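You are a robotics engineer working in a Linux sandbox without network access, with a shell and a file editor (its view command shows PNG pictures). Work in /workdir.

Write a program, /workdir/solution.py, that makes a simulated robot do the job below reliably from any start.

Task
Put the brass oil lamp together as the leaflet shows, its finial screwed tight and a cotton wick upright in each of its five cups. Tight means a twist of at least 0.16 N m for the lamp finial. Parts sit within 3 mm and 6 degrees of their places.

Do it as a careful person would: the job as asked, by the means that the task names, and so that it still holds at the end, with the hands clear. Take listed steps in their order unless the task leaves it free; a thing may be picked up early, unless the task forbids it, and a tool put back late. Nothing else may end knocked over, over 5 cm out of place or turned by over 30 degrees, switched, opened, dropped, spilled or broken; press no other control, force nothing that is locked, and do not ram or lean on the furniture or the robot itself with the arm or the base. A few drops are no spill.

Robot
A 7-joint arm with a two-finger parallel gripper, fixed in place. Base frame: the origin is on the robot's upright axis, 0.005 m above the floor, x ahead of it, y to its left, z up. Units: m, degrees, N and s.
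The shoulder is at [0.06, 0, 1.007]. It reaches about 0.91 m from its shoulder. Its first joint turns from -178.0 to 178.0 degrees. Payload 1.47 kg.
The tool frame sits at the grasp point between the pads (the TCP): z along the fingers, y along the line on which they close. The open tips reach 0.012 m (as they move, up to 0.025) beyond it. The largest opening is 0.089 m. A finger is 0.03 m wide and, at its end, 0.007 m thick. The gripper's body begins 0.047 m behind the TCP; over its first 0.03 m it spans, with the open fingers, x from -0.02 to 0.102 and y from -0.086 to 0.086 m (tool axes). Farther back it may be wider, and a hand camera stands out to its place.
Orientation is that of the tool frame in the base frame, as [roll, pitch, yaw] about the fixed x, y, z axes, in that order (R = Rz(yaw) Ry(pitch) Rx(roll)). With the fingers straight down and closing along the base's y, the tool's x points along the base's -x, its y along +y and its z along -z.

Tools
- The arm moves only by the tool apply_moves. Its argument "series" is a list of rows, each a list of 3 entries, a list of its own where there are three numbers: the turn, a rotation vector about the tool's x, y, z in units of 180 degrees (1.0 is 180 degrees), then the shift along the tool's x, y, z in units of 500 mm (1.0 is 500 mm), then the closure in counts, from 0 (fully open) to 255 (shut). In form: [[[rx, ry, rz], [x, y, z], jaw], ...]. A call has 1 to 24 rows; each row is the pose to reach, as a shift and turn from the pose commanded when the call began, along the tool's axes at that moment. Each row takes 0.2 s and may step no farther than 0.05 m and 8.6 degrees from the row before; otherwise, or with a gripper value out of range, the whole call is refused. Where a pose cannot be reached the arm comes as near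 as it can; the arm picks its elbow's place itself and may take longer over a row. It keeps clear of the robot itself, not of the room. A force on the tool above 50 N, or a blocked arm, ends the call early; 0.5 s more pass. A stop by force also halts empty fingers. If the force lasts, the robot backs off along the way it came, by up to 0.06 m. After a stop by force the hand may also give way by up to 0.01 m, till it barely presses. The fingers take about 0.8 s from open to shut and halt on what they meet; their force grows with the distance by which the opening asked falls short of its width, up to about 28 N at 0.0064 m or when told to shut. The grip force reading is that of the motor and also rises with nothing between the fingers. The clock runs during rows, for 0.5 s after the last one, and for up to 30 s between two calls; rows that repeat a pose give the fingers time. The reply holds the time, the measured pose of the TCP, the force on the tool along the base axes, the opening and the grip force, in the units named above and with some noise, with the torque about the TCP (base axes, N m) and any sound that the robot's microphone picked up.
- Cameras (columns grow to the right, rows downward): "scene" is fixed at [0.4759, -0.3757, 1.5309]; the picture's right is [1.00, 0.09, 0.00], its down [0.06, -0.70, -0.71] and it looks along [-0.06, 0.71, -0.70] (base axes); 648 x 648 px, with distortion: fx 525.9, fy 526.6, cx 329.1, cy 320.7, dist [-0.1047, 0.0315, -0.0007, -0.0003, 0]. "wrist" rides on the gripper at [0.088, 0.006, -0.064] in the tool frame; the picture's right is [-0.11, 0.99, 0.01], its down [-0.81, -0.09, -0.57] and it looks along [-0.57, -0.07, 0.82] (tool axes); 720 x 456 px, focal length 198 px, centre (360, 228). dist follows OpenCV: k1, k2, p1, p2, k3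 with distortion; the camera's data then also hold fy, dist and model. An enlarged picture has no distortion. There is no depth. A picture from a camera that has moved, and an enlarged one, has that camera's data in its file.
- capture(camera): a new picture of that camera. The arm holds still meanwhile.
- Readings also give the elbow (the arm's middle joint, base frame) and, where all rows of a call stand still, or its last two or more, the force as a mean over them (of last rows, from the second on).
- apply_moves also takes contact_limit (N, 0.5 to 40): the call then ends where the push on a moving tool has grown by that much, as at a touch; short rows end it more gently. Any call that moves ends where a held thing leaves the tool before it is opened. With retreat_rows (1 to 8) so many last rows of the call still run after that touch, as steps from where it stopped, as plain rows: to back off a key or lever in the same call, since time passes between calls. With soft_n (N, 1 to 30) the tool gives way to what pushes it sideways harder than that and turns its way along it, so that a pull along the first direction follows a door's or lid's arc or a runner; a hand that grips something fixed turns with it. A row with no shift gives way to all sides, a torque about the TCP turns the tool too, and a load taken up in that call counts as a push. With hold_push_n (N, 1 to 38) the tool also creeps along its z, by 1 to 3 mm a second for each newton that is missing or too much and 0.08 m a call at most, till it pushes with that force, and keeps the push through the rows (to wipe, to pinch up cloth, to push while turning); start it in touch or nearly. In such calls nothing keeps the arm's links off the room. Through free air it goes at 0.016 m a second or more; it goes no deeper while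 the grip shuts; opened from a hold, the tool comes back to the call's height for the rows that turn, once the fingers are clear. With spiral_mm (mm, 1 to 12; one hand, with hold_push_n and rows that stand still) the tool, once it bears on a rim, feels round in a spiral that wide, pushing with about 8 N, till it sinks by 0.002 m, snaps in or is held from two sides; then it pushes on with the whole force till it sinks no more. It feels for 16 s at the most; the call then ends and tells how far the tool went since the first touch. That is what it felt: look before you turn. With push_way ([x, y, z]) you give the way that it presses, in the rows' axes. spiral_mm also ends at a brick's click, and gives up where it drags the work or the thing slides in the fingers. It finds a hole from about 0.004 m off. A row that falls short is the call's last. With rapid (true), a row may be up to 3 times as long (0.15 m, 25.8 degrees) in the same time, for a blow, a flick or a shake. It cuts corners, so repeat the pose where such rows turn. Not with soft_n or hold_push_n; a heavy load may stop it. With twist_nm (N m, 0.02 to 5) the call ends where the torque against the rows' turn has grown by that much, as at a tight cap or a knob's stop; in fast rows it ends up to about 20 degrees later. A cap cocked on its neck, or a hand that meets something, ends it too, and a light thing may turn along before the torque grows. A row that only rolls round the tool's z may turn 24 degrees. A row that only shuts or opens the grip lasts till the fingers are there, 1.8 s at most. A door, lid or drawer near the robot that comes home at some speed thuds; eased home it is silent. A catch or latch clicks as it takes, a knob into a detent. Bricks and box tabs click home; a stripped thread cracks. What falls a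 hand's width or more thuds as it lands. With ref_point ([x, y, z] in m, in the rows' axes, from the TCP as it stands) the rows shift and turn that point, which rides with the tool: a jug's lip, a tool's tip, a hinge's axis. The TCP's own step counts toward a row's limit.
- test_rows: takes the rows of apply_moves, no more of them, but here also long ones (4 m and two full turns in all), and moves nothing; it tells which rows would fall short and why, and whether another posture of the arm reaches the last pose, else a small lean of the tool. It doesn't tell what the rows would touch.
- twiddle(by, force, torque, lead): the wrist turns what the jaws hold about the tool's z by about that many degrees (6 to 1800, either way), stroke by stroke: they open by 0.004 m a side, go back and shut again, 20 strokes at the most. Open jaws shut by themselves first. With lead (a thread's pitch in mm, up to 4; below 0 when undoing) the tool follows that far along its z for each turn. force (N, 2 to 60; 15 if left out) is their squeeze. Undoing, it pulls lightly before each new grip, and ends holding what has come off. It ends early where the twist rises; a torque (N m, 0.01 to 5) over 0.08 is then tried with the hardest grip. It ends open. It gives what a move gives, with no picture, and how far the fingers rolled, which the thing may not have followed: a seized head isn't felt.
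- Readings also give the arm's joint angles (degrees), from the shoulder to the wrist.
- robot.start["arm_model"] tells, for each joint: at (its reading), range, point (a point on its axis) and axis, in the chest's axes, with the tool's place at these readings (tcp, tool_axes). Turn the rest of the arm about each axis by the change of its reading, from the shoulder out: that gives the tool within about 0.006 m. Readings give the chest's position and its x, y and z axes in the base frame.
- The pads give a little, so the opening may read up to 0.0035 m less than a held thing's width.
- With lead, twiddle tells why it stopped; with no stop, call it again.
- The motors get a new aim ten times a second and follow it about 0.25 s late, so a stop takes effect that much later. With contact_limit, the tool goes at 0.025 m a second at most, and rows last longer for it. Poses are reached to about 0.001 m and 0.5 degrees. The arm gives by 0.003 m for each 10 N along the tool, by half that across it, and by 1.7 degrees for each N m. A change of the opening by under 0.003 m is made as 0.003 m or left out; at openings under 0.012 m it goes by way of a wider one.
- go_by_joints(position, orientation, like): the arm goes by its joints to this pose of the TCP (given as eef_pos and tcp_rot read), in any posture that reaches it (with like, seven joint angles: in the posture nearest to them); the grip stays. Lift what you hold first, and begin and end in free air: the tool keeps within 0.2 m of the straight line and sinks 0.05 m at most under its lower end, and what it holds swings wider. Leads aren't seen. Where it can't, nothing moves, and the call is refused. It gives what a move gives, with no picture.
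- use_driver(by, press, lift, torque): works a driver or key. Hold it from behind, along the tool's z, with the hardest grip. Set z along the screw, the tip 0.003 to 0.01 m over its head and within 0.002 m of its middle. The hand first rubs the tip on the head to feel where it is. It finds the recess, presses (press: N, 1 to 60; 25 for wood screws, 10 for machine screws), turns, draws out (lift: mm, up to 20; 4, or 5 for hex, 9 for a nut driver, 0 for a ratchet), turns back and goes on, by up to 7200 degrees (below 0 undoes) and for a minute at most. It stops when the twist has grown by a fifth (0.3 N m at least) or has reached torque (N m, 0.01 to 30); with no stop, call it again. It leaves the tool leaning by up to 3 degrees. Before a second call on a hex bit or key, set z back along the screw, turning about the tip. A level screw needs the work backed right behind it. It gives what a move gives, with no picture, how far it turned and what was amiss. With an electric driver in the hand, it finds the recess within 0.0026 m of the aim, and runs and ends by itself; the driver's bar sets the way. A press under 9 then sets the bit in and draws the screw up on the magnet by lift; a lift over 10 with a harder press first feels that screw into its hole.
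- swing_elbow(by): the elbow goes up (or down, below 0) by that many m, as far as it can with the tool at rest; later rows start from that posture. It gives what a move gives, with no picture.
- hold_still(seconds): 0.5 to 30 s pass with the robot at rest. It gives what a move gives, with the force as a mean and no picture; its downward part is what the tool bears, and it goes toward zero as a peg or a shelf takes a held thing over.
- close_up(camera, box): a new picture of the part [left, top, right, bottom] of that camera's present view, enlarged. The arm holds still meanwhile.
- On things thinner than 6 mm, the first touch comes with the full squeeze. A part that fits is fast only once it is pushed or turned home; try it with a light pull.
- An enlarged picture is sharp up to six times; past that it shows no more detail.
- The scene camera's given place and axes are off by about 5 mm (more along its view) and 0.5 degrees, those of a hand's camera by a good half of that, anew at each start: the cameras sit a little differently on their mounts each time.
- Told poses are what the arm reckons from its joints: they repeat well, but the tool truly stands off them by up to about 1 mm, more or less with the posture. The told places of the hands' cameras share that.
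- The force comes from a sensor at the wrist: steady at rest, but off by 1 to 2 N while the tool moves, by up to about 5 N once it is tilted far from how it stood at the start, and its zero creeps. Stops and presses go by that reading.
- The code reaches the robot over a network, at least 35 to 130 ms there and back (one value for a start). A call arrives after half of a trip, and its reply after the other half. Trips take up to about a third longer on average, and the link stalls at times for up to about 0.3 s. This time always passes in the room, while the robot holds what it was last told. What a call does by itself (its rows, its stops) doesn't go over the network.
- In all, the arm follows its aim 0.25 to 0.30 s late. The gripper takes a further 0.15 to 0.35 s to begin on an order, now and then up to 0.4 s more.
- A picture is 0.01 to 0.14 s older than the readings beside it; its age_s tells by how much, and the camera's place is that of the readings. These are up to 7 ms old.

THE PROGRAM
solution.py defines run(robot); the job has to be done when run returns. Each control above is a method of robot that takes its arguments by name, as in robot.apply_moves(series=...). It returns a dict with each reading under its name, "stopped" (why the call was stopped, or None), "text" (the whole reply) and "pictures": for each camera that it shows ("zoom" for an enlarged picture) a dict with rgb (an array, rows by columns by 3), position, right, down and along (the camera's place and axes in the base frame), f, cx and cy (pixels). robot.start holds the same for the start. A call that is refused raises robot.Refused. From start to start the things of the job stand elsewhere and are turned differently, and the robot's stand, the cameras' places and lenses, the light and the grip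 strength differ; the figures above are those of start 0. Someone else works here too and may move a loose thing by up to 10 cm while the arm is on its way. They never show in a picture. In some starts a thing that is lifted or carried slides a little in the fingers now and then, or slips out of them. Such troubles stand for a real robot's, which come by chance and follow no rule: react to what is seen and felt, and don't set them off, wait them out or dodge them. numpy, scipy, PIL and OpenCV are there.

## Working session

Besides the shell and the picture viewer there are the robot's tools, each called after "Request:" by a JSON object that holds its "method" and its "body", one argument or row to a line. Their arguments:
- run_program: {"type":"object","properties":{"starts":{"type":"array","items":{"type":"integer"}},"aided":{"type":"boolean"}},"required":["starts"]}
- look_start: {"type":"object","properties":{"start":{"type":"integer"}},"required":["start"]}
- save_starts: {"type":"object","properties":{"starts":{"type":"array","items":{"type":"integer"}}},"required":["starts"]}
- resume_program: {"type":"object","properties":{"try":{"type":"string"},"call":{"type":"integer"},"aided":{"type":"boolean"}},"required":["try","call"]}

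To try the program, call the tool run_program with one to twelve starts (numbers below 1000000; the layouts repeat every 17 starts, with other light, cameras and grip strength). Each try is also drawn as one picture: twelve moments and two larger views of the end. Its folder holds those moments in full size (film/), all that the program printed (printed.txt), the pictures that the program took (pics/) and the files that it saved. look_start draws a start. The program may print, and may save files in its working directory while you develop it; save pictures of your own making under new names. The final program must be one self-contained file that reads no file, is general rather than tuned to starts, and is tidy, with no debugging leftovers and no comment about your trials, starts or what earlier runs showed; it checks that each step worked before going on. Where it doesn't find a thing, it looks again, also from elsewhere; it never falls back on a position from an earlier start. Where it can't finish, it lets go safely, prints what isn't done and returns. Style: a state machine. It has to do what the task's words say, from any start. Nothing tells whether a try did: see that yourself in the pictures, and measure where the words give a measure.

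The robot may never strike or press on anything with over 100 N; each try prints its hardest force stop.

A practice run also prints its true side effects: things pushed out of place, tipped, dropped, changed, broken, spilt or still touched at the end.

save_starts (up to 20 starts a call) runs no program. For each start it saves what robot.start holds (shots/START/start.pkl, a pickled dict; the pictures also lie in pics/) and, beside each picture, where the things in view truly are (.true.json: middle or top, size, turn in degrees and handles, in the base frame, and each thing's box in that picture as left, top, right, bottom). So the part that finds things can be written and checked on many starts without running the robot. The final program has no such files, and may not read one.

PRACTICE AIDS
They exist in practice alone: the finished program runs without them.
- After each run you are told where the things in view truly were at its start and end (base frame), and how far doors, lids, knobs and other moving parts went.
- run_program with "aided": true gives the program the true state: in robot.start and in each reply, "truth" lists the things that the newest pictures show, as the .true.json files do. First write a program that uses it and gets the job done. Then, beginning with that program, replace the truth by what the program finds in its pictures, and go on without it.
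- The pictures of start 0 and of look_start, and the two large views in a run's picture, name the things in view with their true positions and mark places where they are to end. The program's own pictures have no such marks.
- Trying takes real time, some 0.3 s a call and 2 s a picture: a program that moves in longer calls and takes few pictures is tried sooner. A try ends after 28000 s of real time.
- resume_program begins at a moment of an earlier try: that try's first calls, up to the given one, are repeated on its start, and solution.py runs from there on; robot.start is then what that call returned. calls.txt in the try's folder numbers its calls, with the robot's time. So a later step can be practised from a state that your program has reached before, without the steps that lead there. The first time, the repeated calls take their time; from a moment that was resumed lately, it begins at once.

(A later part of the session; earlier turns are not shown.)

```bash
cd /workdir && cat src/f_plan.py src/g_table.py
```

```text
# ---------------------------------------------------------------- choosing grips

class Terrain:
    """Heights of the given point clouds round a place. The hand comes and goes vertically,
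    so where it clears these heights, its whole way is clear."""
    CELL = 1.5 * MM
    MARGINS = np.array([3, 6, 9, 15, 24, 39, 60]) * MM

    def __init__(self, clouds, centre, floor, radius=0.42):
        self.origin, self.side = centre[:2] - radius, int(2 * radius / self.CELL)
        heights = np.full((self.side, self.side), floor, np.float32)
        for cloud in clouds:
            cloud = cloud[abs(cloud - centre)[:, :2].max(1) < radius - self.MARGINS[-1] - 3 * self.CELL]
            np.maximum.at(heights.ravel(), self._cells(cloud), cloud[:, 2].astype(np.float32))
        self.levels = []
        for growth in np.diff(self.MARGINS, prepend=0):
            heights = cv2.dilate(heights, disc(2 * round(growth / self.CELL) + 1))
            self.levels.append(heights.ravel())

    def _cells(self, points):
        cells = np.clip((points[..., :2] - self.origin) / self.CELL, 0, self.side - 1).astype(np.int32)
        return cells[..., 0] * self.side + cells[..., 1]

    def room(self, points, gap):
        """For each set of points, the widest sideways margin within which they stay gap above everything."""
        cells, z = self._cells(points), (points[..., 2] - gap).astype(np.float32)
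        room = np.zeros(points.shape[:-2])
        for margin, heights in zip(self.MARGINS, self.levels):
            clear = (heights[cells] <= z).all(-1)
            if not clear.any():
                break
            room = np.where(clear, margin, room)
        return room


@dataclass(frozen=True, eq=False)
class Grip:
    held: Thing                # the thing in the tool frame
    width: float
    cost: float

    @property
    def wide(self):
        return min(FULL_OPENING, self.width + 17 * MM)

    @property
    def loose(self):
        return min(FULL_OPENING, self.width + 10 * MM)

    def tool(self, thing, roll):
        return thing.pose @ Pose(np.zeros(3), turn(UP * roll)) @ self.held.pose.inverse()


@dataclass(frozen=True, eq=False)
class Site:
    """Where the hand takes or leaves a thing, and the arm's posture high above that."""
    thing: Thing
    tool: Pose
    joints: np.ndarray
    cost: float


@dataclass(frozen=True, eq=False)
class Errand:
    thing: Thing
    grip: Grip
    take: Site
    leave: Site


@lru_cache(None)
def hand_at(millimetres):
    return Hand(millimetres * MM)


def grips_for(thing, goal, sill):
    """Sound ways to hold a thing with its axis between the pads. The pads stay above what it lies on,
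    and at the goal they stay more than sill above its lowest point."""
    heights, radii = thing.shape.silhouette * thing.scale
    x, depth = (v.ravel() * MM for v in np.meshgrid(np.arange(-14, 15, 2), np.arange(-1, 20, 0.5)))
    for band, lean in itertools.product(thing.shape.bands, np.arange(-170, 181, 10) * DEG):
        low, high, width = np.array(band) * MM * thing.scale
        R = tool_axes(0, lean).T
        pad, half = Hand(width).boxes[0]
        places = np.column_stack([x, 0 * x, fingertip(width) - depth]) - R[:, 2] * (low + high) / 2
        spare = np.inf
        for tilt, least in ((thing.tilt, 0), (goal.tilt, sill)):
            slant = min((np.angle(np.exp(1j * (lean + side * tilt))) for side in (1, -1)), key=lambda a: abs(a - 0.3))
            up = tool_axes(0, slant)[2]
            lowest = places @ up + (thing.shape.cloud @ R.T @ up).min() * thing.scale
            pad_end = min((fingertip(width) - back) * up[2] for back in (0, 18 * MM)) - half[0] * abs(up[0])
            spare = np.minimum(spare, pad_end - lowest - least if -65 < slant / DEG < 105 else 0)
        if spare.max() < 2 * MM:
            continue

        def inset(points):
            return (half[::2] - abs(points[:, ::2] + (places - pad.p)[:, None, ::2])).min(-1)

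        bulge = np.flatnonzero(radii > width / 2 + 0.4 * MM)[::2]
        chords = np.sqrt(radii[bulge] ** 2 - width ** 2 / 4) * np.linspace(-1, 1, 15)[:, None]
        wider = (chords[..., None] * R[:, 0] + np.outer(heights[bulge], R[:, 2])).reshape(-1, 3)
        straight = heights[(heights >= low) & (heights <= high) & (radii > width / 2 - 0.4 * MM)]
        insets = inset(np.outer(straight, R[:, 2]))
        span = np.where(insets > 0.5 * MM, straight, 0).max(1) - np.where(insets > 0.5 * MM, straight, 1).min(1)
        sound = (inset(wider) < -0.8 * MM).all(1) & (insets.max(1) > 3 * MM) & (span > 3 * MM) & (spare > 2 * MM)
        cost = (4 / np.clip(insets.max(1) / MM, 1, 11) + 6 / np.clip(span / MM, 1, 12) + 0.3 * (lean / 1.6) ** 2
                + abs(x) * 5 + 0.3 / np.clip(spare / MM, 1, 6))
        for k in {np.where(choice, cost, np.inf).argmin()
                  for choice in (sound, sound & (spare > 5 * MM), sound & (x * np.sign(lean) < -9 * MM)) if choice.any()}:
            yield Grip(thing.at(Pose(places[k], R)), width, cost[k])


class Planner:
    """Finds a grip with which the hand can take a thing and leave it at a goal without touching anything else."""
    ROLLS = np.arange(0, 360, 12) * DEG

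    def __init__(self, model, table):
        self.model, self.table = model, table
        self.shunned = []          # poses of the tool at which something went wrong

    def aloft(self, tool, held=None):
        """The same pose at the height where the hand and what it holds pass over everything."""
        points = np.vstack([hand_at(30).fingers, hand_at(30).body] + ([held.cloud] if held else []))
        return tool.at_height(self.table.ceiling + 25 * MM - (points @ tool.R[2]).min())

    def site(self, grip, thing, terrain, opening, coming_from):
        """The best way for the hand, opened that far, to be at thing with this grip; None if there is none."""
        tools = [grip.tool(thing, roll) for roll in self.ROLLS]
        return self.best_site(thing, tools, terrain, (grip.width, opening), coming_from)

    def best_site(self, thing, tools, terrain, openings, coming_from):
        tools, costs = np.array(tools), np.zeros(len(tools))
        shut, hand = (hand_at(round(opening / MM)) for opening in openings)
        for points, gap, least in ((shut.fingers, MM, 3 * MM), (hand.body, 5 * MM, 6 * MM), (hand.fingers, MM, 3 * MM)):
            room = terrain.room(np.array([tool.out(points) for tool in tools]), gap)
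            tools, costs = tools[room >= least], (costs + (least + 2 * MM) / (room + 4 * MM))[room >= least]
            if not len(tools):
                return None
        costs += [sum(norm(bad.p - tool.p) < 0.03 and abs(bad.R - tool.R).max() < 0.4 for bad in self.shunned)
                  for tool in tools]
        rises = [self.aloft(tool, thing.at(tool.inverse() @ thing.pose)).p - tool.p for tool in tools]
        joints, strain, links = self.model.postures(tools)
        for share in (0, 0.25, 0.5, 0.75, 1):
            lower = joints
            joints, more, links = self.model.postures([t.shifted(share * r) for t, r in zip(tools, rises)], lower)
            usable = (abs(joints - lower).max(1) < 35 * DEG) & (terrain.room(links, 55 * MM) >= 60 * MM)
            strain = np.where(usable, np.maximum(strain, more), np.inf)
        costs += strain + 0.12 * norm((joints - coming_from)[:, 4:])
        best = costs.argmin()
        return Site(thing, tools[best], joints[best], costs[best]) if costs[best] < np.inf else None

    def route(self, start, start_joints, goal, goal_joints, held):
        """Rows of a sweep round the shoulder, aloft, that ends in the given posture; None if there is none."""
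        share = np.linspace(0, 1, 25)
        bearings, reaches = (np.interp(share, (0, 1), measure(np.array([start.p, goal.p])))
                             for measure in (self.model.bearing, self.model.reach))
        near = start_joints + share[:, None] * (goal_joints - start_joints)
        least = np.angle(complex(*goal.R[:2, 1]) * complex(*start.R[:2, 1]).conjugate())
        best, lowest = None, np.inf
        for spin, detour in itertools.product((least, least - np.copysign(2 * np.pi, least)),
                                              (0, -0.06, 0.06, -0.12, 0.12, -0.2, 0.2, -0.28)):
            unspun = Pose(goal.p, turn(-UP * spin) @ goal.R)
            poses = []
            for s, bearing, reach in zip(share, bearings, reaches + detour * np.sin(np.pi * share)):
                between = start.toward(unspun, s)
                pose = Pose(self.model.shoulder + reach * heading(bearing), turn(UP * spin * s) @ between.R)
                poses.append(pose.at_height(max(between.p[2], self.aloft(pose, held).p[2])))
            joints, strain, _ = self.model.postures(poses[1:-1], near[1:-1])
            jump = abs(np.diff([start_joints, *joints, goal_joints], axis=0)[:, 3:]).max()
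            cost = strain.mean() + 3 * abs(detour) + 0.2 * abs(spin) + jump
            if jump < 40 * DEG and cost < lowest:
                best, lowest = [start, *poses[1:-1], goal], cost
        return best

    def stopovers(self, start, goal, held, depth=3):
        """Postures between two others such that swinging from one to the next keeps the hand aloft."""
        middle = (start + goal) / 2
        first, pose, last = (self.model.forward(joints)[0] for joints in (start, middle, goal))
        sag = self.aloft(pose, held).p[2] - pose.p[2]
        if depth == 0 or (sag < 8 * MM and norm(pose.p - (first.p + last.p) / 2) < 0.12
                          and abs(goal - start)[4:6].max() < 90 * DEG):
            return []
        middle[5] = np.copysign(max(abs(middle[5]), 25 * DEG), middle[5])     # a straight wrist is singular
        pose = self.model.forward(middle)[0]
        while self.aloft(pose, held).p[2] + 0.01 * depth > pose.p[2] and middle[1] > -60 * DEG:
            middle[1] -= DEG
            pose = self.model.forward(middle)[0]
        return self.stopovers(start, middle, held, depth - 1) + [middle] + self.stopovers(middle, goal, held, depth - 1)

    def plan(self, thing, goals, joints, sill=0.0):
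        """The cheapest errand that brings a thing to one of the goals, or None."""
        here = self.table.terrain(thing.middle, without=thing)
        ends = [(goal, self.table.terrain(goal.middle, without=thing)) for goal in goals]
        starts = [thing, thing.flipped()] if thing.shape.reversible else [thing]
        best, lowest = None, np.inf
        for grip in sorted(grips_for(thing, goals[0], sill), key=lambda grip: grip.cost):
            if grip.cost + 1 > lowest:
                break
            take = cheapest(self.site(grip, start, here, grip.wide, joints) for start in starts)
            if take and grip.cost + take.cost < lowest:
                leave = cheapest(self.site(grip, goal, there, grip.loose, take.joints) for goal, there in ends)
                if leave and grip.cost + take.cost + leave.cost < lowest:
                    best, lowest = Errand(thing, grip, take, leave), grip.cost + take.cost + leave.cost
        return best

    def stroke(self, thing, joints):
        """How the shut fingertips, set on a thing's crest, can roll or slide it toward open ground:
        their site and their shift, or None."""
        way = self.table.way_out(thing)
        if np.sin(thing.tilt) > 0.7:
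            way = unit(np.cross(UP, thing.axis) * (np.cross(UP, thing.axis) @ way))
        crest = thing.cloud[thing.cloud[:, 2] > thing.cloud[:, 2].max() - 0.5 * MM].mean(0)
        terrain = self.table.terrain(thing.middle, without=thing)
        for travel in np.array([1, 0.75, 0.5, 0.35]) * min(1.5 * thing.radius, 22 * MM):
            tools = []
            for side, lean in itertools.product((1, -1), np.arange(-35, 36, 7) * DEG):
                R = tool_axes(np.arctan2(side * way[1], side * way[0]), 0) @ turn([lean, 0, 0])
                edge = [side * (travel + 2 * MM - PAD_HALF_WIDTH), 7 * MM * np.sign(lean), fingertip(0)]
                tools.append(Pose(crest - R @ edge, R))
            site, shift = self.best_site(thing, tools, terrain, (0, 0), joints), 2 * travel * way
            if site and self.best_site(thing, [site.tool.shifted(shift)], terrain, (0, 0), joints):
                return site, shift
        return None


def cheapest(sites):
    return min(filter(None, sites), key=lambda site: site.cost, default=None)


# ---------------------------------------------------------------- what is known of the table

def overlap(a, b):
    """Whether two things would take up the same space."""
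    if norm(a.middle - b.middle) > a.extent + b.extent:
        return False
    small, large = sorted((a, b), key=lambda thing: thing.extent)
    points = large.pose.into(small.cloud + 0.3 * (small.middle - small.cloud)) / large.scale
    return np.mean(norm(points[:, :2]) < np.interp(points[:, 2], *large.shape.silhouette, 0, 0)) > 0.1


class Table:
    def __init__(self, foot, shoulder):
        self.foot, self.boards, self.leaflet, self.shoulder = foot, [], None, shoulder
        self.loose = []            # things that lie about
        self.phantoms = []         # things that a closer look did not confirm
        self.mounted = []          # things on the lamp, in the foot's frame
        self.column = Lathe([(0, -100), (65, -100), (65, 60), (0, 60)], shoulder / MM).cloud(4 * MM)

    @property
    def z(self):
        return self.foot.pose.p[2]

    @property
    def scale(self):
        return self.foot.scale

    @property
    def lamp(self):
        return [self.foot] + [thing.at(self.foot.pose @ thing.pose) for thing in self.mounted]

    @property
    def stack(self):
        """The foot and the brass parts on it, from the bottom up."""
        return [thing for thing in self.lamp if thing.shape is not WICK]

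    @property
    def seat(self):
        """Where the next brass part belongs."""
        return Pose(self.foot.pose.p + UP * (SEAT_HEIGHT * self.scale + sum(thing.height for thing in self.stack[1:])))

    @property
    def whole_lamp(self):
        """The stack as one thing."""
        lathes = [lathe.placed(self.foot.pose.into(thing.pose.out(lathe.offset * self.scale)) / self.scale)
                  for thing in self.stack for lathe in thing.shape.lathes]
        return replace(self.foot, shape=Shape("lamp", lathes))

    @property
    def cups(self):
        """The floors of the mounted dish's cups."""
        return [floor for thing in self.stack if thing.shape is DISH
                for floor in thing.pose.out((CUP_PLACES + UP * CUP_FLOOR) * self.scale)]

    def mount(self, thing):
        self.mounted.append(thing.at(self.foot.pose.inverse() @ thing.pose))

    def clouds(self, without=None):
        clouds = [item.cloud for item in self.boards + self.lamp + self.loose if item is not without]
        if self.leaflet:
            clouds += [self.leaflet.cloud + 6 * MM * heading(k * 90 * DEG) for k in range(4)]
        return clouds

    @property
    def ceiling(self):
        leaflet = self.leaflet.corners[:, 2].max() if self.leaflet else self.z + 0.29
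        return max(leaflet, self.foot.top[2] + (FINIAL.height * self.scale if self.cups else 0))

    def terrain(self, centre, without=None):
        return Terrain(self.clouds(without) + [self.column], centre, self.z)

    def could_hold(self, thing):
        """Whether a thing can be there: not afloat, not in the leaflet's stand and not in another thing."""
        forward = unit(self.leaflet.pose.R[:, 2] * [1, 1, 0])
        offset = thing.middle - self.leaflet.points([0, -1])
        in_stand = abs(offset @ self.leaflet.pose.R[:, 0]) < self.leaflet.half[0] + 6 * MM and offset @ forward < 6 * MM
        return (not in_stand and -7 * MM < thing.cloud[:, 2].min() - self.z < 20 * MM
                and not any(overlap(thing, other) for other in self.loose)
                and not any(other.shape is thing.shape and norm(other.middle - thing.middle) < 5 * MM
                            for other in self.phantoms))

    def free_places(self, thing):
        """On each board, the place for a thing that is most open and easy to reach."""
        others = [other for other in self.loose + [self.foot] if other is not thing]
        for board in self.boards:
            places = board.cloud[board.inset(board.cloud) > thing.extent + 15 * MM]
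            room = np.min([norm((places - other.middle)[:, :2]) - other.radius for other in others], 0)
            yield places[(np.minimum(room, 0.13) - 0.3 * abs(norm((places - self.shoulder)[:, :2]) - 0.5)).argmax()]

    def way_out(self, thing):
        """The level direction away from what hems a thing in, or else toward the lamp."""
        points = np.vstack(self.clouds(thing))
        away = (thing.middle - points[points[:, 2] > thing.cloud[:, 2].min() + 6 * MM]) * LEVEL
        away = away[norm(away) < thing.extent + 0.03]
        return unit(unit(away).sum(0) + (self.foot.middle - thing.middle) * LEVEL)

    def grounded(self, thing):
        """The thing set exactly onto what it rests on, if it was seen nearly so."""
        if np.sin(thing.tilt) < 2.5 * DEG * thing.roughness / Shape.roughness:
            thing = thing.at(thing.pose.turned(swing(thing.axis, UP * thing.axis[2]), thing.middle))
        floor = np.max([np.full(len(thing.cloud), self.z)]
                       + [board.middle[2] * (board.inset(thing.cloud) > 2 * MM) for board in self.boards], 0)
        gap = (thing.cloud[:, 2] - floor).min()
        return thing.at(thing.pose.shifted(-UP * gap)) if abs(gap) < 4 * MM else thing
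```

```bash
cd /workdir && cat src/h_find.py src/i_scout.py
```

```text
# ---------------------------------------------------------------- finding things in pictures

BOARD_HALF = np.array([0.121, 0.150])
BOARD_THICKNESS = 12 * MM
LEAFLET_HALF = np.array([0.2, 0.1433])
LEAFLET_SLOPE = 60 * DEG
LEAFLET_RULING = (*((-0.96, y, 0.96, y) for y in (0.796, 0.213, -0.372, -0.954)),
                  *((x, -0.954, x, 0.796) for x in (-0.96, -0.48, 0.96)),
                  *((x, -0.372, x, 0.796) for x in (0, 0.48)), (0.24, -0.954, 0.24, -0.372))
STEM_ICONS = ((-0.052, 0.735), (0.428, 0.735), (0.908, 0.735), (-0.532, 0.151), (-0.052, 0.151))
ICON_ELEVATION = 32 * DEG
SURE = 0.5                     # support that leaves no doubt
LIKELY = 0.36                  # support that chance does not give
FAINT = 0.2                    # support that is worth a closer look


def find_foot(guess, views, span):
    step = max(span / 50, 3 * MM)
    guess = sweep(guess, views[:1], span, step)
    sized = (sweep(replace(guess, scale=scale), views[:1], 4 * step, 2 * MM) for scale in np.arange(0.86, 1.15, 0.02))
    return likeliest(fit(foot, views, 3 * MM, shift=(0.02, 0.02, 0), tilt=0.01, size=0.05, slack=0)
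                     for foot in likeliest(sized, 5))


def refit_board(board, views, reach=4 * MM):
    return fit(board, views, reach, shift=(0.03, 0.03, 0), tilt=(0, 0, 0.3), size=0.1)


def find_boards(table, view):
    """The boards round the foot that the table does not list yet."""
    boards = list(table.boards)
    guesses = [likeliest(sweep(Slab(Pose(place, turn(UP * yaw)), BOARD_HALF), [view], 0.17, 10 * MM)
                         for yaw in np.arange(0, 180, 6) * DEG)
               for place in ring(table.foot.pose.p + UP * BOARD_THICKNESS, 0.29)[::2]]
    for board in likeliest((refit_board(refit_board(guess, [view], 15 * MM), [view]) for guess in guesses), 6):
        wooden = sample(view.warmth, view.project(board.cloud)[None]).mean() > 0.8
        if board.support > SURE and wooden and all(other.inset(board.middle) < -0.08 for other in boards):
            boards.append(board)
    return boards[len(table.boards):]


def find_leaflet(table, view, place, facing):
    """What looks most like the leaflet within 0.3 m of place, turned roughly toward that azimuth."""
    def standing(place, R, size):
        height = table.z + 2 * MM + size * LEAFLET_HALF[1] * np.sin(LEAFLET_SLOPE)
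        return Slab(Pose(place, R).at_height(height), size * LEAFLET_HALF, LEAFLET_RULING, pale=True)

    turns = (turn(UP * (facing + yaw)) @ turn([LEAFLET_SLOPE, 0, 0]) for yaw in np.arange(40, 141, 4) * DEG)
    guesses = likeliest((sweep(standing(place, R, 1), [view], 0.3, 6 * MM) for R in turns), 3)
    guesses = likeliest((sweep(standing(guess.middle, guess.pose.R, size), [view], 0.02, 2 * MM)
                         for guess in guesses for size in np.arange(0.92, 1.09, 0.02)), 8)
    return likeliest(refit_leaflet(guess, view) for guess in guesses)


def refit_leaflet(leaflet, view):
    return fit(leaflet, [view], 4 * MM, shift=(0.03, 0.03, MM), tilt=(0, 0, 0.3), size=0.01)


def outline_widths(mask):
    """The widths of a figure at even steps from top to bottom, as shares of its height."""
    widths = mask.sum(1)[mask.any(1)]
    return np.interp(np.linspace(0.03, 0.97, 24), np.linspace(0, 1, len(widths)), widths) / len(widths)


def read_stem_order(leaflet, view):
    """The stem's parts in the order of the leaflet's icons, or None if these aren't clear."""
    x, y = np.meshgrid(np.linspace(-1, 1, 240), np.linspace(1, -1, 240))
    icons, drawings = [], []
    for icon in STEM_ICONS:
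        window = view.project(leaflet.points(icon + np.dstack([x, y]) * 14 * MM / leaflet.half))
        red, _, blue = cv2.split(cv2.GaussianBlur(sample(view.rgb, window).astype(np.float32), (0, 0), 1.5))
        yellow = red - blue
        labels, _ = ndimage.label(yellow > np.percentile(yellow, [30, 95]).mean())
        if not labels.any():
            return None
        icons.append(outline_widths(ndimage.binary_fill_holes(labels == np.bincount(labels[labels > 0]).argmax())))
    for shape in STEM:
        heights, radii = shape.silhouette / 0.06
        depths = (y[..., None] - heights * np.cos(ICON_ELEVATION)) / np.sin(ICON_ELEVATION)
        drawings.append(outline_widths((np.hypot(x[..., None], depths) < radii).any(2)))
    mismatch = ((np.array(icons)[:, None] - drawings) ** 2).mean(2)
    steps, parts = linear_sum_assignment(mismatch)
    TRACE("icons", mismatch)
    return [STEM[part] for part in parts] if mismatch[steps, parts].max() < 0.03 else None


def blobs(view, size):
    """Pixels with edges of all directions close by, and how clear the faintest of these are."""
    maps = cv2.dilate(view.edge_maps(0), np.ones((size, size), np.uint8))[::2, ::2]
    clarity = cv2.GaussianBlur(np.sort(maps, 2)[..., :3].mean(2) / 255, (0, 0), size / 6)
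    rows, columns = np.nonzero((clarity > 0.7) & (clarity >= cv2.dilate(clarity, disc(size // 2))))
    return zip(2 * np.column_stack([columns, rows]), clarity[rows, columns])


def poses_at(thing, place, tilts):
    """A thing resting at place in every way that it can with these tilts."""
    for tilt in np.radians(tilts):
        if tilt <= np.pi / 2 or not thing.shape.reversible:
            count = 1 + int(18 * np.sin(tilt))
            for azimuth in np.arange(count) * 2 * np.pi / count:
                yield from rolls_of(thing.resting(place, tilt, azimuth))


def rolls_of(thing, step=8):
    """The turns of a thing about its own axis that look different, so many degrees apart."""
    return [thing.at(thing.pose @ Pose(np.zeros(3), turn(UP * roll)))
            for roll in np.arange(0, 72, step if thing.shape is DISH else 72) * DEG]


def best_roll(thing, views):
    return likeliest(sweep(guess, views, 0, MM) for guess in rolls_of(thing, 1))


def recognise(guesses, views, span, known, lifts=(0.0, BOARD_THICKNESS)):
    """The guess that the pictures bear out best, moved to its place."""
    near = [thing for thing in known if norm(thing.middle - guesses[0].middle) < thing.radius + 0.17]
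    swept = likeliest((sweep(guess, views, span + 0.7 * guess.radius, 3 * MM, lifts, near) for guess in guesses), 99)
    tried = swept[:3] + [guess for k, guess in enumerate(swept) if k > 2 and guess.support > 0.8 * swept[0].support
                         and sum(other.shape is guess.shape for other in swept[:k]) < 2]
    best = likeliest(fit(sweep(guess, views, 3 * MM, MM, np.arange(-6, 7, 2) * MM), views, hidden_by=near, in_sight=0.5)
                     for guess in tried)
    best = fit(best_roll(best, views), views, 1.5 * MM, hidden_by=near, in_sight=0.5)
    easily_mimicked = best.pale and best.tilt > 30 * DEG
    return replace(best, support=best.support * (0.8 if easily_mimicked else 1.0))


@dataclass(eq=False)
class Spot:
    """A place where one of two views shows something, and what that seems to be."""
    place: np.ndarray
    clarity: float
    view: View
    views: list
    thing: Thing = None

    @property
    def support(self):
        return self.thing.support if self.thing else 0.0

    def explained_by(self, things):
        around = ring(self.place, 7 * MM)
        return any(np.any(thing.crossings(around, unit(self.view.pose.p - around)), 0).mean() > 0.5 for thing in things)


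def find_spots(table, views, centre, radius):
    spots = [Spot(view.on_level(pixel, table.z + 22 * MM), clarity, view, views) for view in views
             for pixel, clarity in blobs(view, int(24 * MM * view.focal[0] / norm(centre - view.pose.p)))]
    return [spot for spot in spots
            if norm(spot.place - centre) < radius and all(view.shows(spot.place[None])[0] for view in views)]


def name_spots(table, spots, wanted):
    """Adds the wanted shapes to the table's loose things as far as they are at the spots. Plain
    cases are settled first; odd poses and faint outlines count only for what is then still missing."""
    wanted = list(wanted)

    def examine(spot, odd):
        known = table.lamp + table.loose + [table.leaflet]
        place = np.append(spot.place[:2], table.z)
        guesses = [] if spot.explained_by(known) else [
            guess for shape in dict.fromkeys(wanted)
            for guess in poses_at(Thing(shape, Pose(place), table.scale), place, shape.odd_tilts if odd else shape.tilts)]
        if guesses:
            thing = recognise(guesses, spot.views, 14 * MM, known)
            TRACE(spot, thing, odd)
            if table.could_hold(thing) and (not spot.thing or spot.thing.shape not in wanted
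                                            or thing.support > 1.15 * spot.support):
                spot.thing = thing

    def settle(spot, least):
        if spot.support > least and spot.thing.shape in wanted and table.could_hold(spot.thing):
            table.loose.append(table.grounded(spot.thing))
            wanted.remove(spot.thing.shape)

    spots = sorted(spots, key=lambda spot: -spot.clarity)
    for odd in (False, True):
        for spot in spots:
            if not odd or spot.clarity > 0.85 or spot.support > LIKELY:
                examine(spot, odd)
                settle(spot, SURE)
    for spot in likeliest(spots, len(spots)):
        settle(spot, LIKELY)


# ---------------------------------------------------------------- getting about and looking

ROUGH_TABLE_HEIGHT = 0.74      # of an ordinary table; it only aims the first look
PARTS = STEM + (DISH, FINIAL) + (WICK,) * len(CUP_PLACES)


class Mover:
    """Takes the hand, and what it holds, from place to place over the top of everything."""

    def __init__(self, arm, table):
        self.arm, self.planner = arm, Planner(arm.model, table)

    def rise(self):
        above = self.planner.aloft(self.arm.aim, self.arm.held)
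        if above.p[2] > self.arm.aim.p[2] + 2 * MM:
            self.arm.move(above)

    def travel(self, tool, joints=None):
        arm = self.arm
        if joints is None:
            (joints,), (strain,), _ = arm.model.postures([tool])
            if strain == np.inf:
                raise Setback("a pose is out of reach")
        self.rise()
        route = arm.held and self.planner.route(arm.aim, arm.joints, tool, joints, arm.held)
        if route:
            arm.move(*route[1:])
            return
        try:
            self.swing(tool, joints)
        except Refusal:
            TRACE("refused", (np.degrees(arm.joints).round(), np.degrees(joints).round()))
            for bearing in (arm.joints[0], joints[0]):
                relaxed = Pose(arm.model.shoulder + 0.5 * heading(bearing), tool_axes(bearing, 0))
                relaxed = self.planner.aloft(relaxed, arm.held).shifted(UP * 0.04)
                self.swing(relaxed, arm.model.postures([relaxed])[0][0])
            self.swing(tool, joints)

    def swing(self, tool, joints):
        for stopover in self.planner.stopovers(self.arm.joints, joints, self.arm.held):
            self.arm.swing_to(self.arm.model.forward(stopover)[0], stopover)
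        self.arm.swing_to(tool, joints)

    def look_from(self, eye, target, azimuth=None):
        tool = self.arm.viewpoint(eye, target, azimuth)
        self.travel(tool.at_height(max(tool.p[2], self.planner.aloft(tool, self.arm.held).p[2])))
        self.arm.rest()


class Scout:
    """Looks round with the empty hand and keeps the table up to date."""

    def __init__(self, mover, table):
        self.mover, self.arm, self.model, self.table = mover, mover.arm, mover.arm.model, table
        self.slants = itertools.cycle((0.0, 0.0, 0.3, -0.3, 0.15))     # vary the viewpoints from one look to the next

    def axes_at(self, point):
        """The level directions away from the shoulder and to the left of that."""
        bearing = self.model.bearing(point)
        return heading(bearing), heading(bearing + 90 * DEG)

    def overviews(self):
        """Wide pictures of the table: the scene camera's, then the hand's from ever other places."""
        yield View.of(self.arm.call("capture", camera="scene")["pictures"]["scene"])
        for bearing in np.radians([20, -20, 60, -60]):
            eye = Pose(self.model.shoulder + 0.48 * heading(bearing)).at_height(self.table.z + 0.55).p
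            self.mover.look_from(eye, eye - UP)
            yield self.arm.wide_view()

    def sight_foot(self, guess, offset, azimuth):
        """Looks at the foot from that offset; returns it as seen and the views."""
        base = guess.pose.p
        self.mover.look_from(base + offset, base + 0.1 * UP, self.model.bearing(base) + azimuth)
        views = [self.arm.photograph(ring(base, guess.radius), 0.035), self.arm.photograph(guess.top, 0.04)]
        foot = fit(find_foot(guess, views, 0.04), views, 1.5 * MM, tilt=0.01, slack=0)
        TRACE("foot", foot, views)
        return foot, views

    def measure_foot(self):
        """Finds the foot. Seen from all round it gives the table's height, the parts' size and the camera's mount."""
        for view in self.overviews():
            foot = find_foot(Thing(FOOT, Pose(view.on_level(view.centre, self.table.z)), 1.0), [view], 0.5)
            left, sightings = self.axes_at(foot.middle)[1], []
            for height, aside, azimuth in ((0.38, 0.2, 90), (0.44, 0.26, 0), (0.44, -0.26, 0),
                                           (0.38, -0.2, -90), (0.42, 0.16, -90)):
                if foot.support > FAINT:
                    foot, views = self.sight_foot(foot, height * UP + aside * left, azimuth * DEG)
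                    sightings += [(foot, views)] * (foot.support > LIKELY)
            if len(sightings) == 5:
                self.table.foot, self.arm.mount_error = fit_mount(sightings)
                return
        raise Setback("the lamp's foot isn't to be seen")

    def read_leaflet(self):
        """Finds the leaflet and returns the stem's parts in its order."""
        base = self.table.foot.pose.p
        for aside in np.radians([0, 35, -35, 70, -70]):
            azimuth = self.model.bearing(base) + aside
            place = base + 0.3 * heading(azimuth)
            self.mover.look_from(base + 0.5 * UP, place + 0.08 * UP, azimuth)
            wide = self.arm.wide_view()
            leaflet = find_leaflet(self.table, wide, place, azimuth + np.pi)
            TRACE("leafwide", leaflet, [wide])
            view = self.arm.photograph(leaflet.corners, 0.01, least_zoom=4)
            leaflet = refit_leaflet(leaflet, view)
            TRACE("leaflet", leaflet, [view])
            order = leaflet.support > SURE and read_stem_order(leaflet, view)
            if order:
                self.table.leaflet = leaflet
                return order
        raise Setback("the leaflet can't be read")

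    def find_boards(self):
        base = self.table.foot.pose.p
        out, left = self.axes_at(base)
        for aside in (0, 0.2, -0.2):
            if len(self.table.boards) < 2:
                self.mover.look_from(base + aside * left + 0.56 * UP - 0.04 * out, base + aside * left)
                self.table.boards += find_boards(self.table, self.arm.wide_view())

    def two_views(self, centre, radius):
        """Sharp pictures of a circle round centre from two sides."""
        out, left = self.axes_at(centre)
        reach, across = self.model.reach(centre), unit(left + next(self.slants) * out)
        eyes = [centre + (np.clip(reach, 0.42, 0.56) - reach) * out + side * across + 0.42 * UP for side in (0.13, -0.13)]
        views = []
        for eye in sorted(eyes, key=lambda eye: norm(eye - self.arm.pose.p)):
            self.mover.look_from(eye, centre)
            views.append(self.arm.photograph(ring(centre, radius), 0.01, least_zoom=5))
        return views

    def survey(self, centres, radius):
        """Takes stock anew of the loose things round these places."""
        table, spots = self.table, []
        for centre in sorted(centres, key=lambda centre: norm(centre - self.arm.pose.p)):
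            centre = np.append(centre[:2], table.z)
            views = self.two_views(centre, radius)
            TRACE("pano", (centre, radius), views)
            table.boards = [refit_board(board, views) if norm(board.corners - centre).max() < radius else board
                            for board in table.boards]
            table.loose = [thing for thing in table.loose if norm(thing.middle - centre) > radius - thing.extent]
            spots += find_spots(table, views, centre, radius)
        name_spots(table, spots, self.missing())

    def search(self, shape, last_seen=None):
        """Surveys the place where something went astray, then the boards, then, for that shape, all round."""
        table = self.table
        if last_seen is not None:
            self.survey([last_seen], 0.22)
        if self.missing():
            self.find_boards()
            self.survey([board.middle for board in table.boards], 0.3)
        out, left = self.axes_at(table.foot.middle)
        for aside, ahead in ((0, 0), (0.3, 0.2), (-0.3, 0.2), (0.48, -0.08), (-0.48, -0.08)):
            if all(thing.shape is not shape for thing in table.loose):
                self.survey([table.foot.middle + aside * left + ahead * out], 0.28)
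        TRACE("loose", table.loose)
        TRACE("missing", [shape.name for shape in self.missing()])

    def view_lamp(self):
        """Measures the lamp's place anew, even if it was moved; returns views of it from two sides."""
        table, views = self.table, []
        out, left = self.axes_at(table.foot.middle)

        def portrait(lamp):
            base, top = lamp.pose.p, lamp.pose.p + UP * table.foot.height
            return self.arm.photograph([*ring(base, lamp.radius), *ring(top - 0.03 * UP, 0.075), top + 0.05 * UP],
                                       0.012, least_zoom=4)

        for side in sorted((left, -left), key=lambda side: -side @ self.arm.pose.p):
            self.mover.look_from(table.foot.pose.p + 0.42 * UP + 0.22 * side - 0.03 * out, table.foot.middle)
            lamp = table.whole_lamp
            views.append(portrait(lamp))
            if fit(lamp, views[-1:], shift=0.02 * LEVEL, tilt=0).support < FAINT:
                lamp = sweep(lamp, [self.arm.wide_view()], 0.12, 3 * MM)
                views[-1] = portrait(lamp)
            lamp = fit(lamp, views, 4 * MM, shift=0.02 * LEVEL, tilt=0)
            if lamp.support > FAINT:
                table.foot = table.foot.at(lamp.pose)
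        TRACE("lamp", table.lamp + [replace(table.foot, support=lamp.support)], views)
        return views

    def review_lamp(self, order):
        """Lists as mounted just what is seen in its place. The stem's parts can't come off, so they are seen once."""
        table, views = self.table, self.view_lamp()

        def confirm(shape, pose, least):
            guess = best_roll(Thing(shape, pose, table.scale), views)
            guess = sweep(guess, views, 0, MM, np.arange(14 if shape is FINIAL else 1) * MM)
            seen = fit(guess, views, 2 * MM, shift=2 * MM, tilt=8 * DEG, hidden_by=table.lamp, in_sight=0.3)
            TRACE("confirm", (shape.name[:4], round(seen.support, 2), ((seen.pose.p - pose.p) * 1000).round(1), round(seen.tilt / DEG)) if seen.support > least else round(seen.support, 2))
            if seen.support > least and norm(seen.middle - guess.middle) < 3 * MM and seen.tilt < 6 * DEG:
                table.mount(seen.at(seen.pose.turned(swing(seen.axis, UP), seen.middle)))
                return True
            return False

        table.mounted = [thing for thing in table.mounted if thing.shape in STEM]
        for shape in order[len(table.mounted):order.index(WICK)]:
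            if not confirm(shape, table.seat, FAINT):
                return
        for cup in table.cups:
            confirm(WICK, Pose(cup), LIKELY)

    def missing(self):
        listed = Counter(thing.shape for thing in self.table.loose + self.table.mounted)
        return list((Counter(PARTS) - listed).elements())
```

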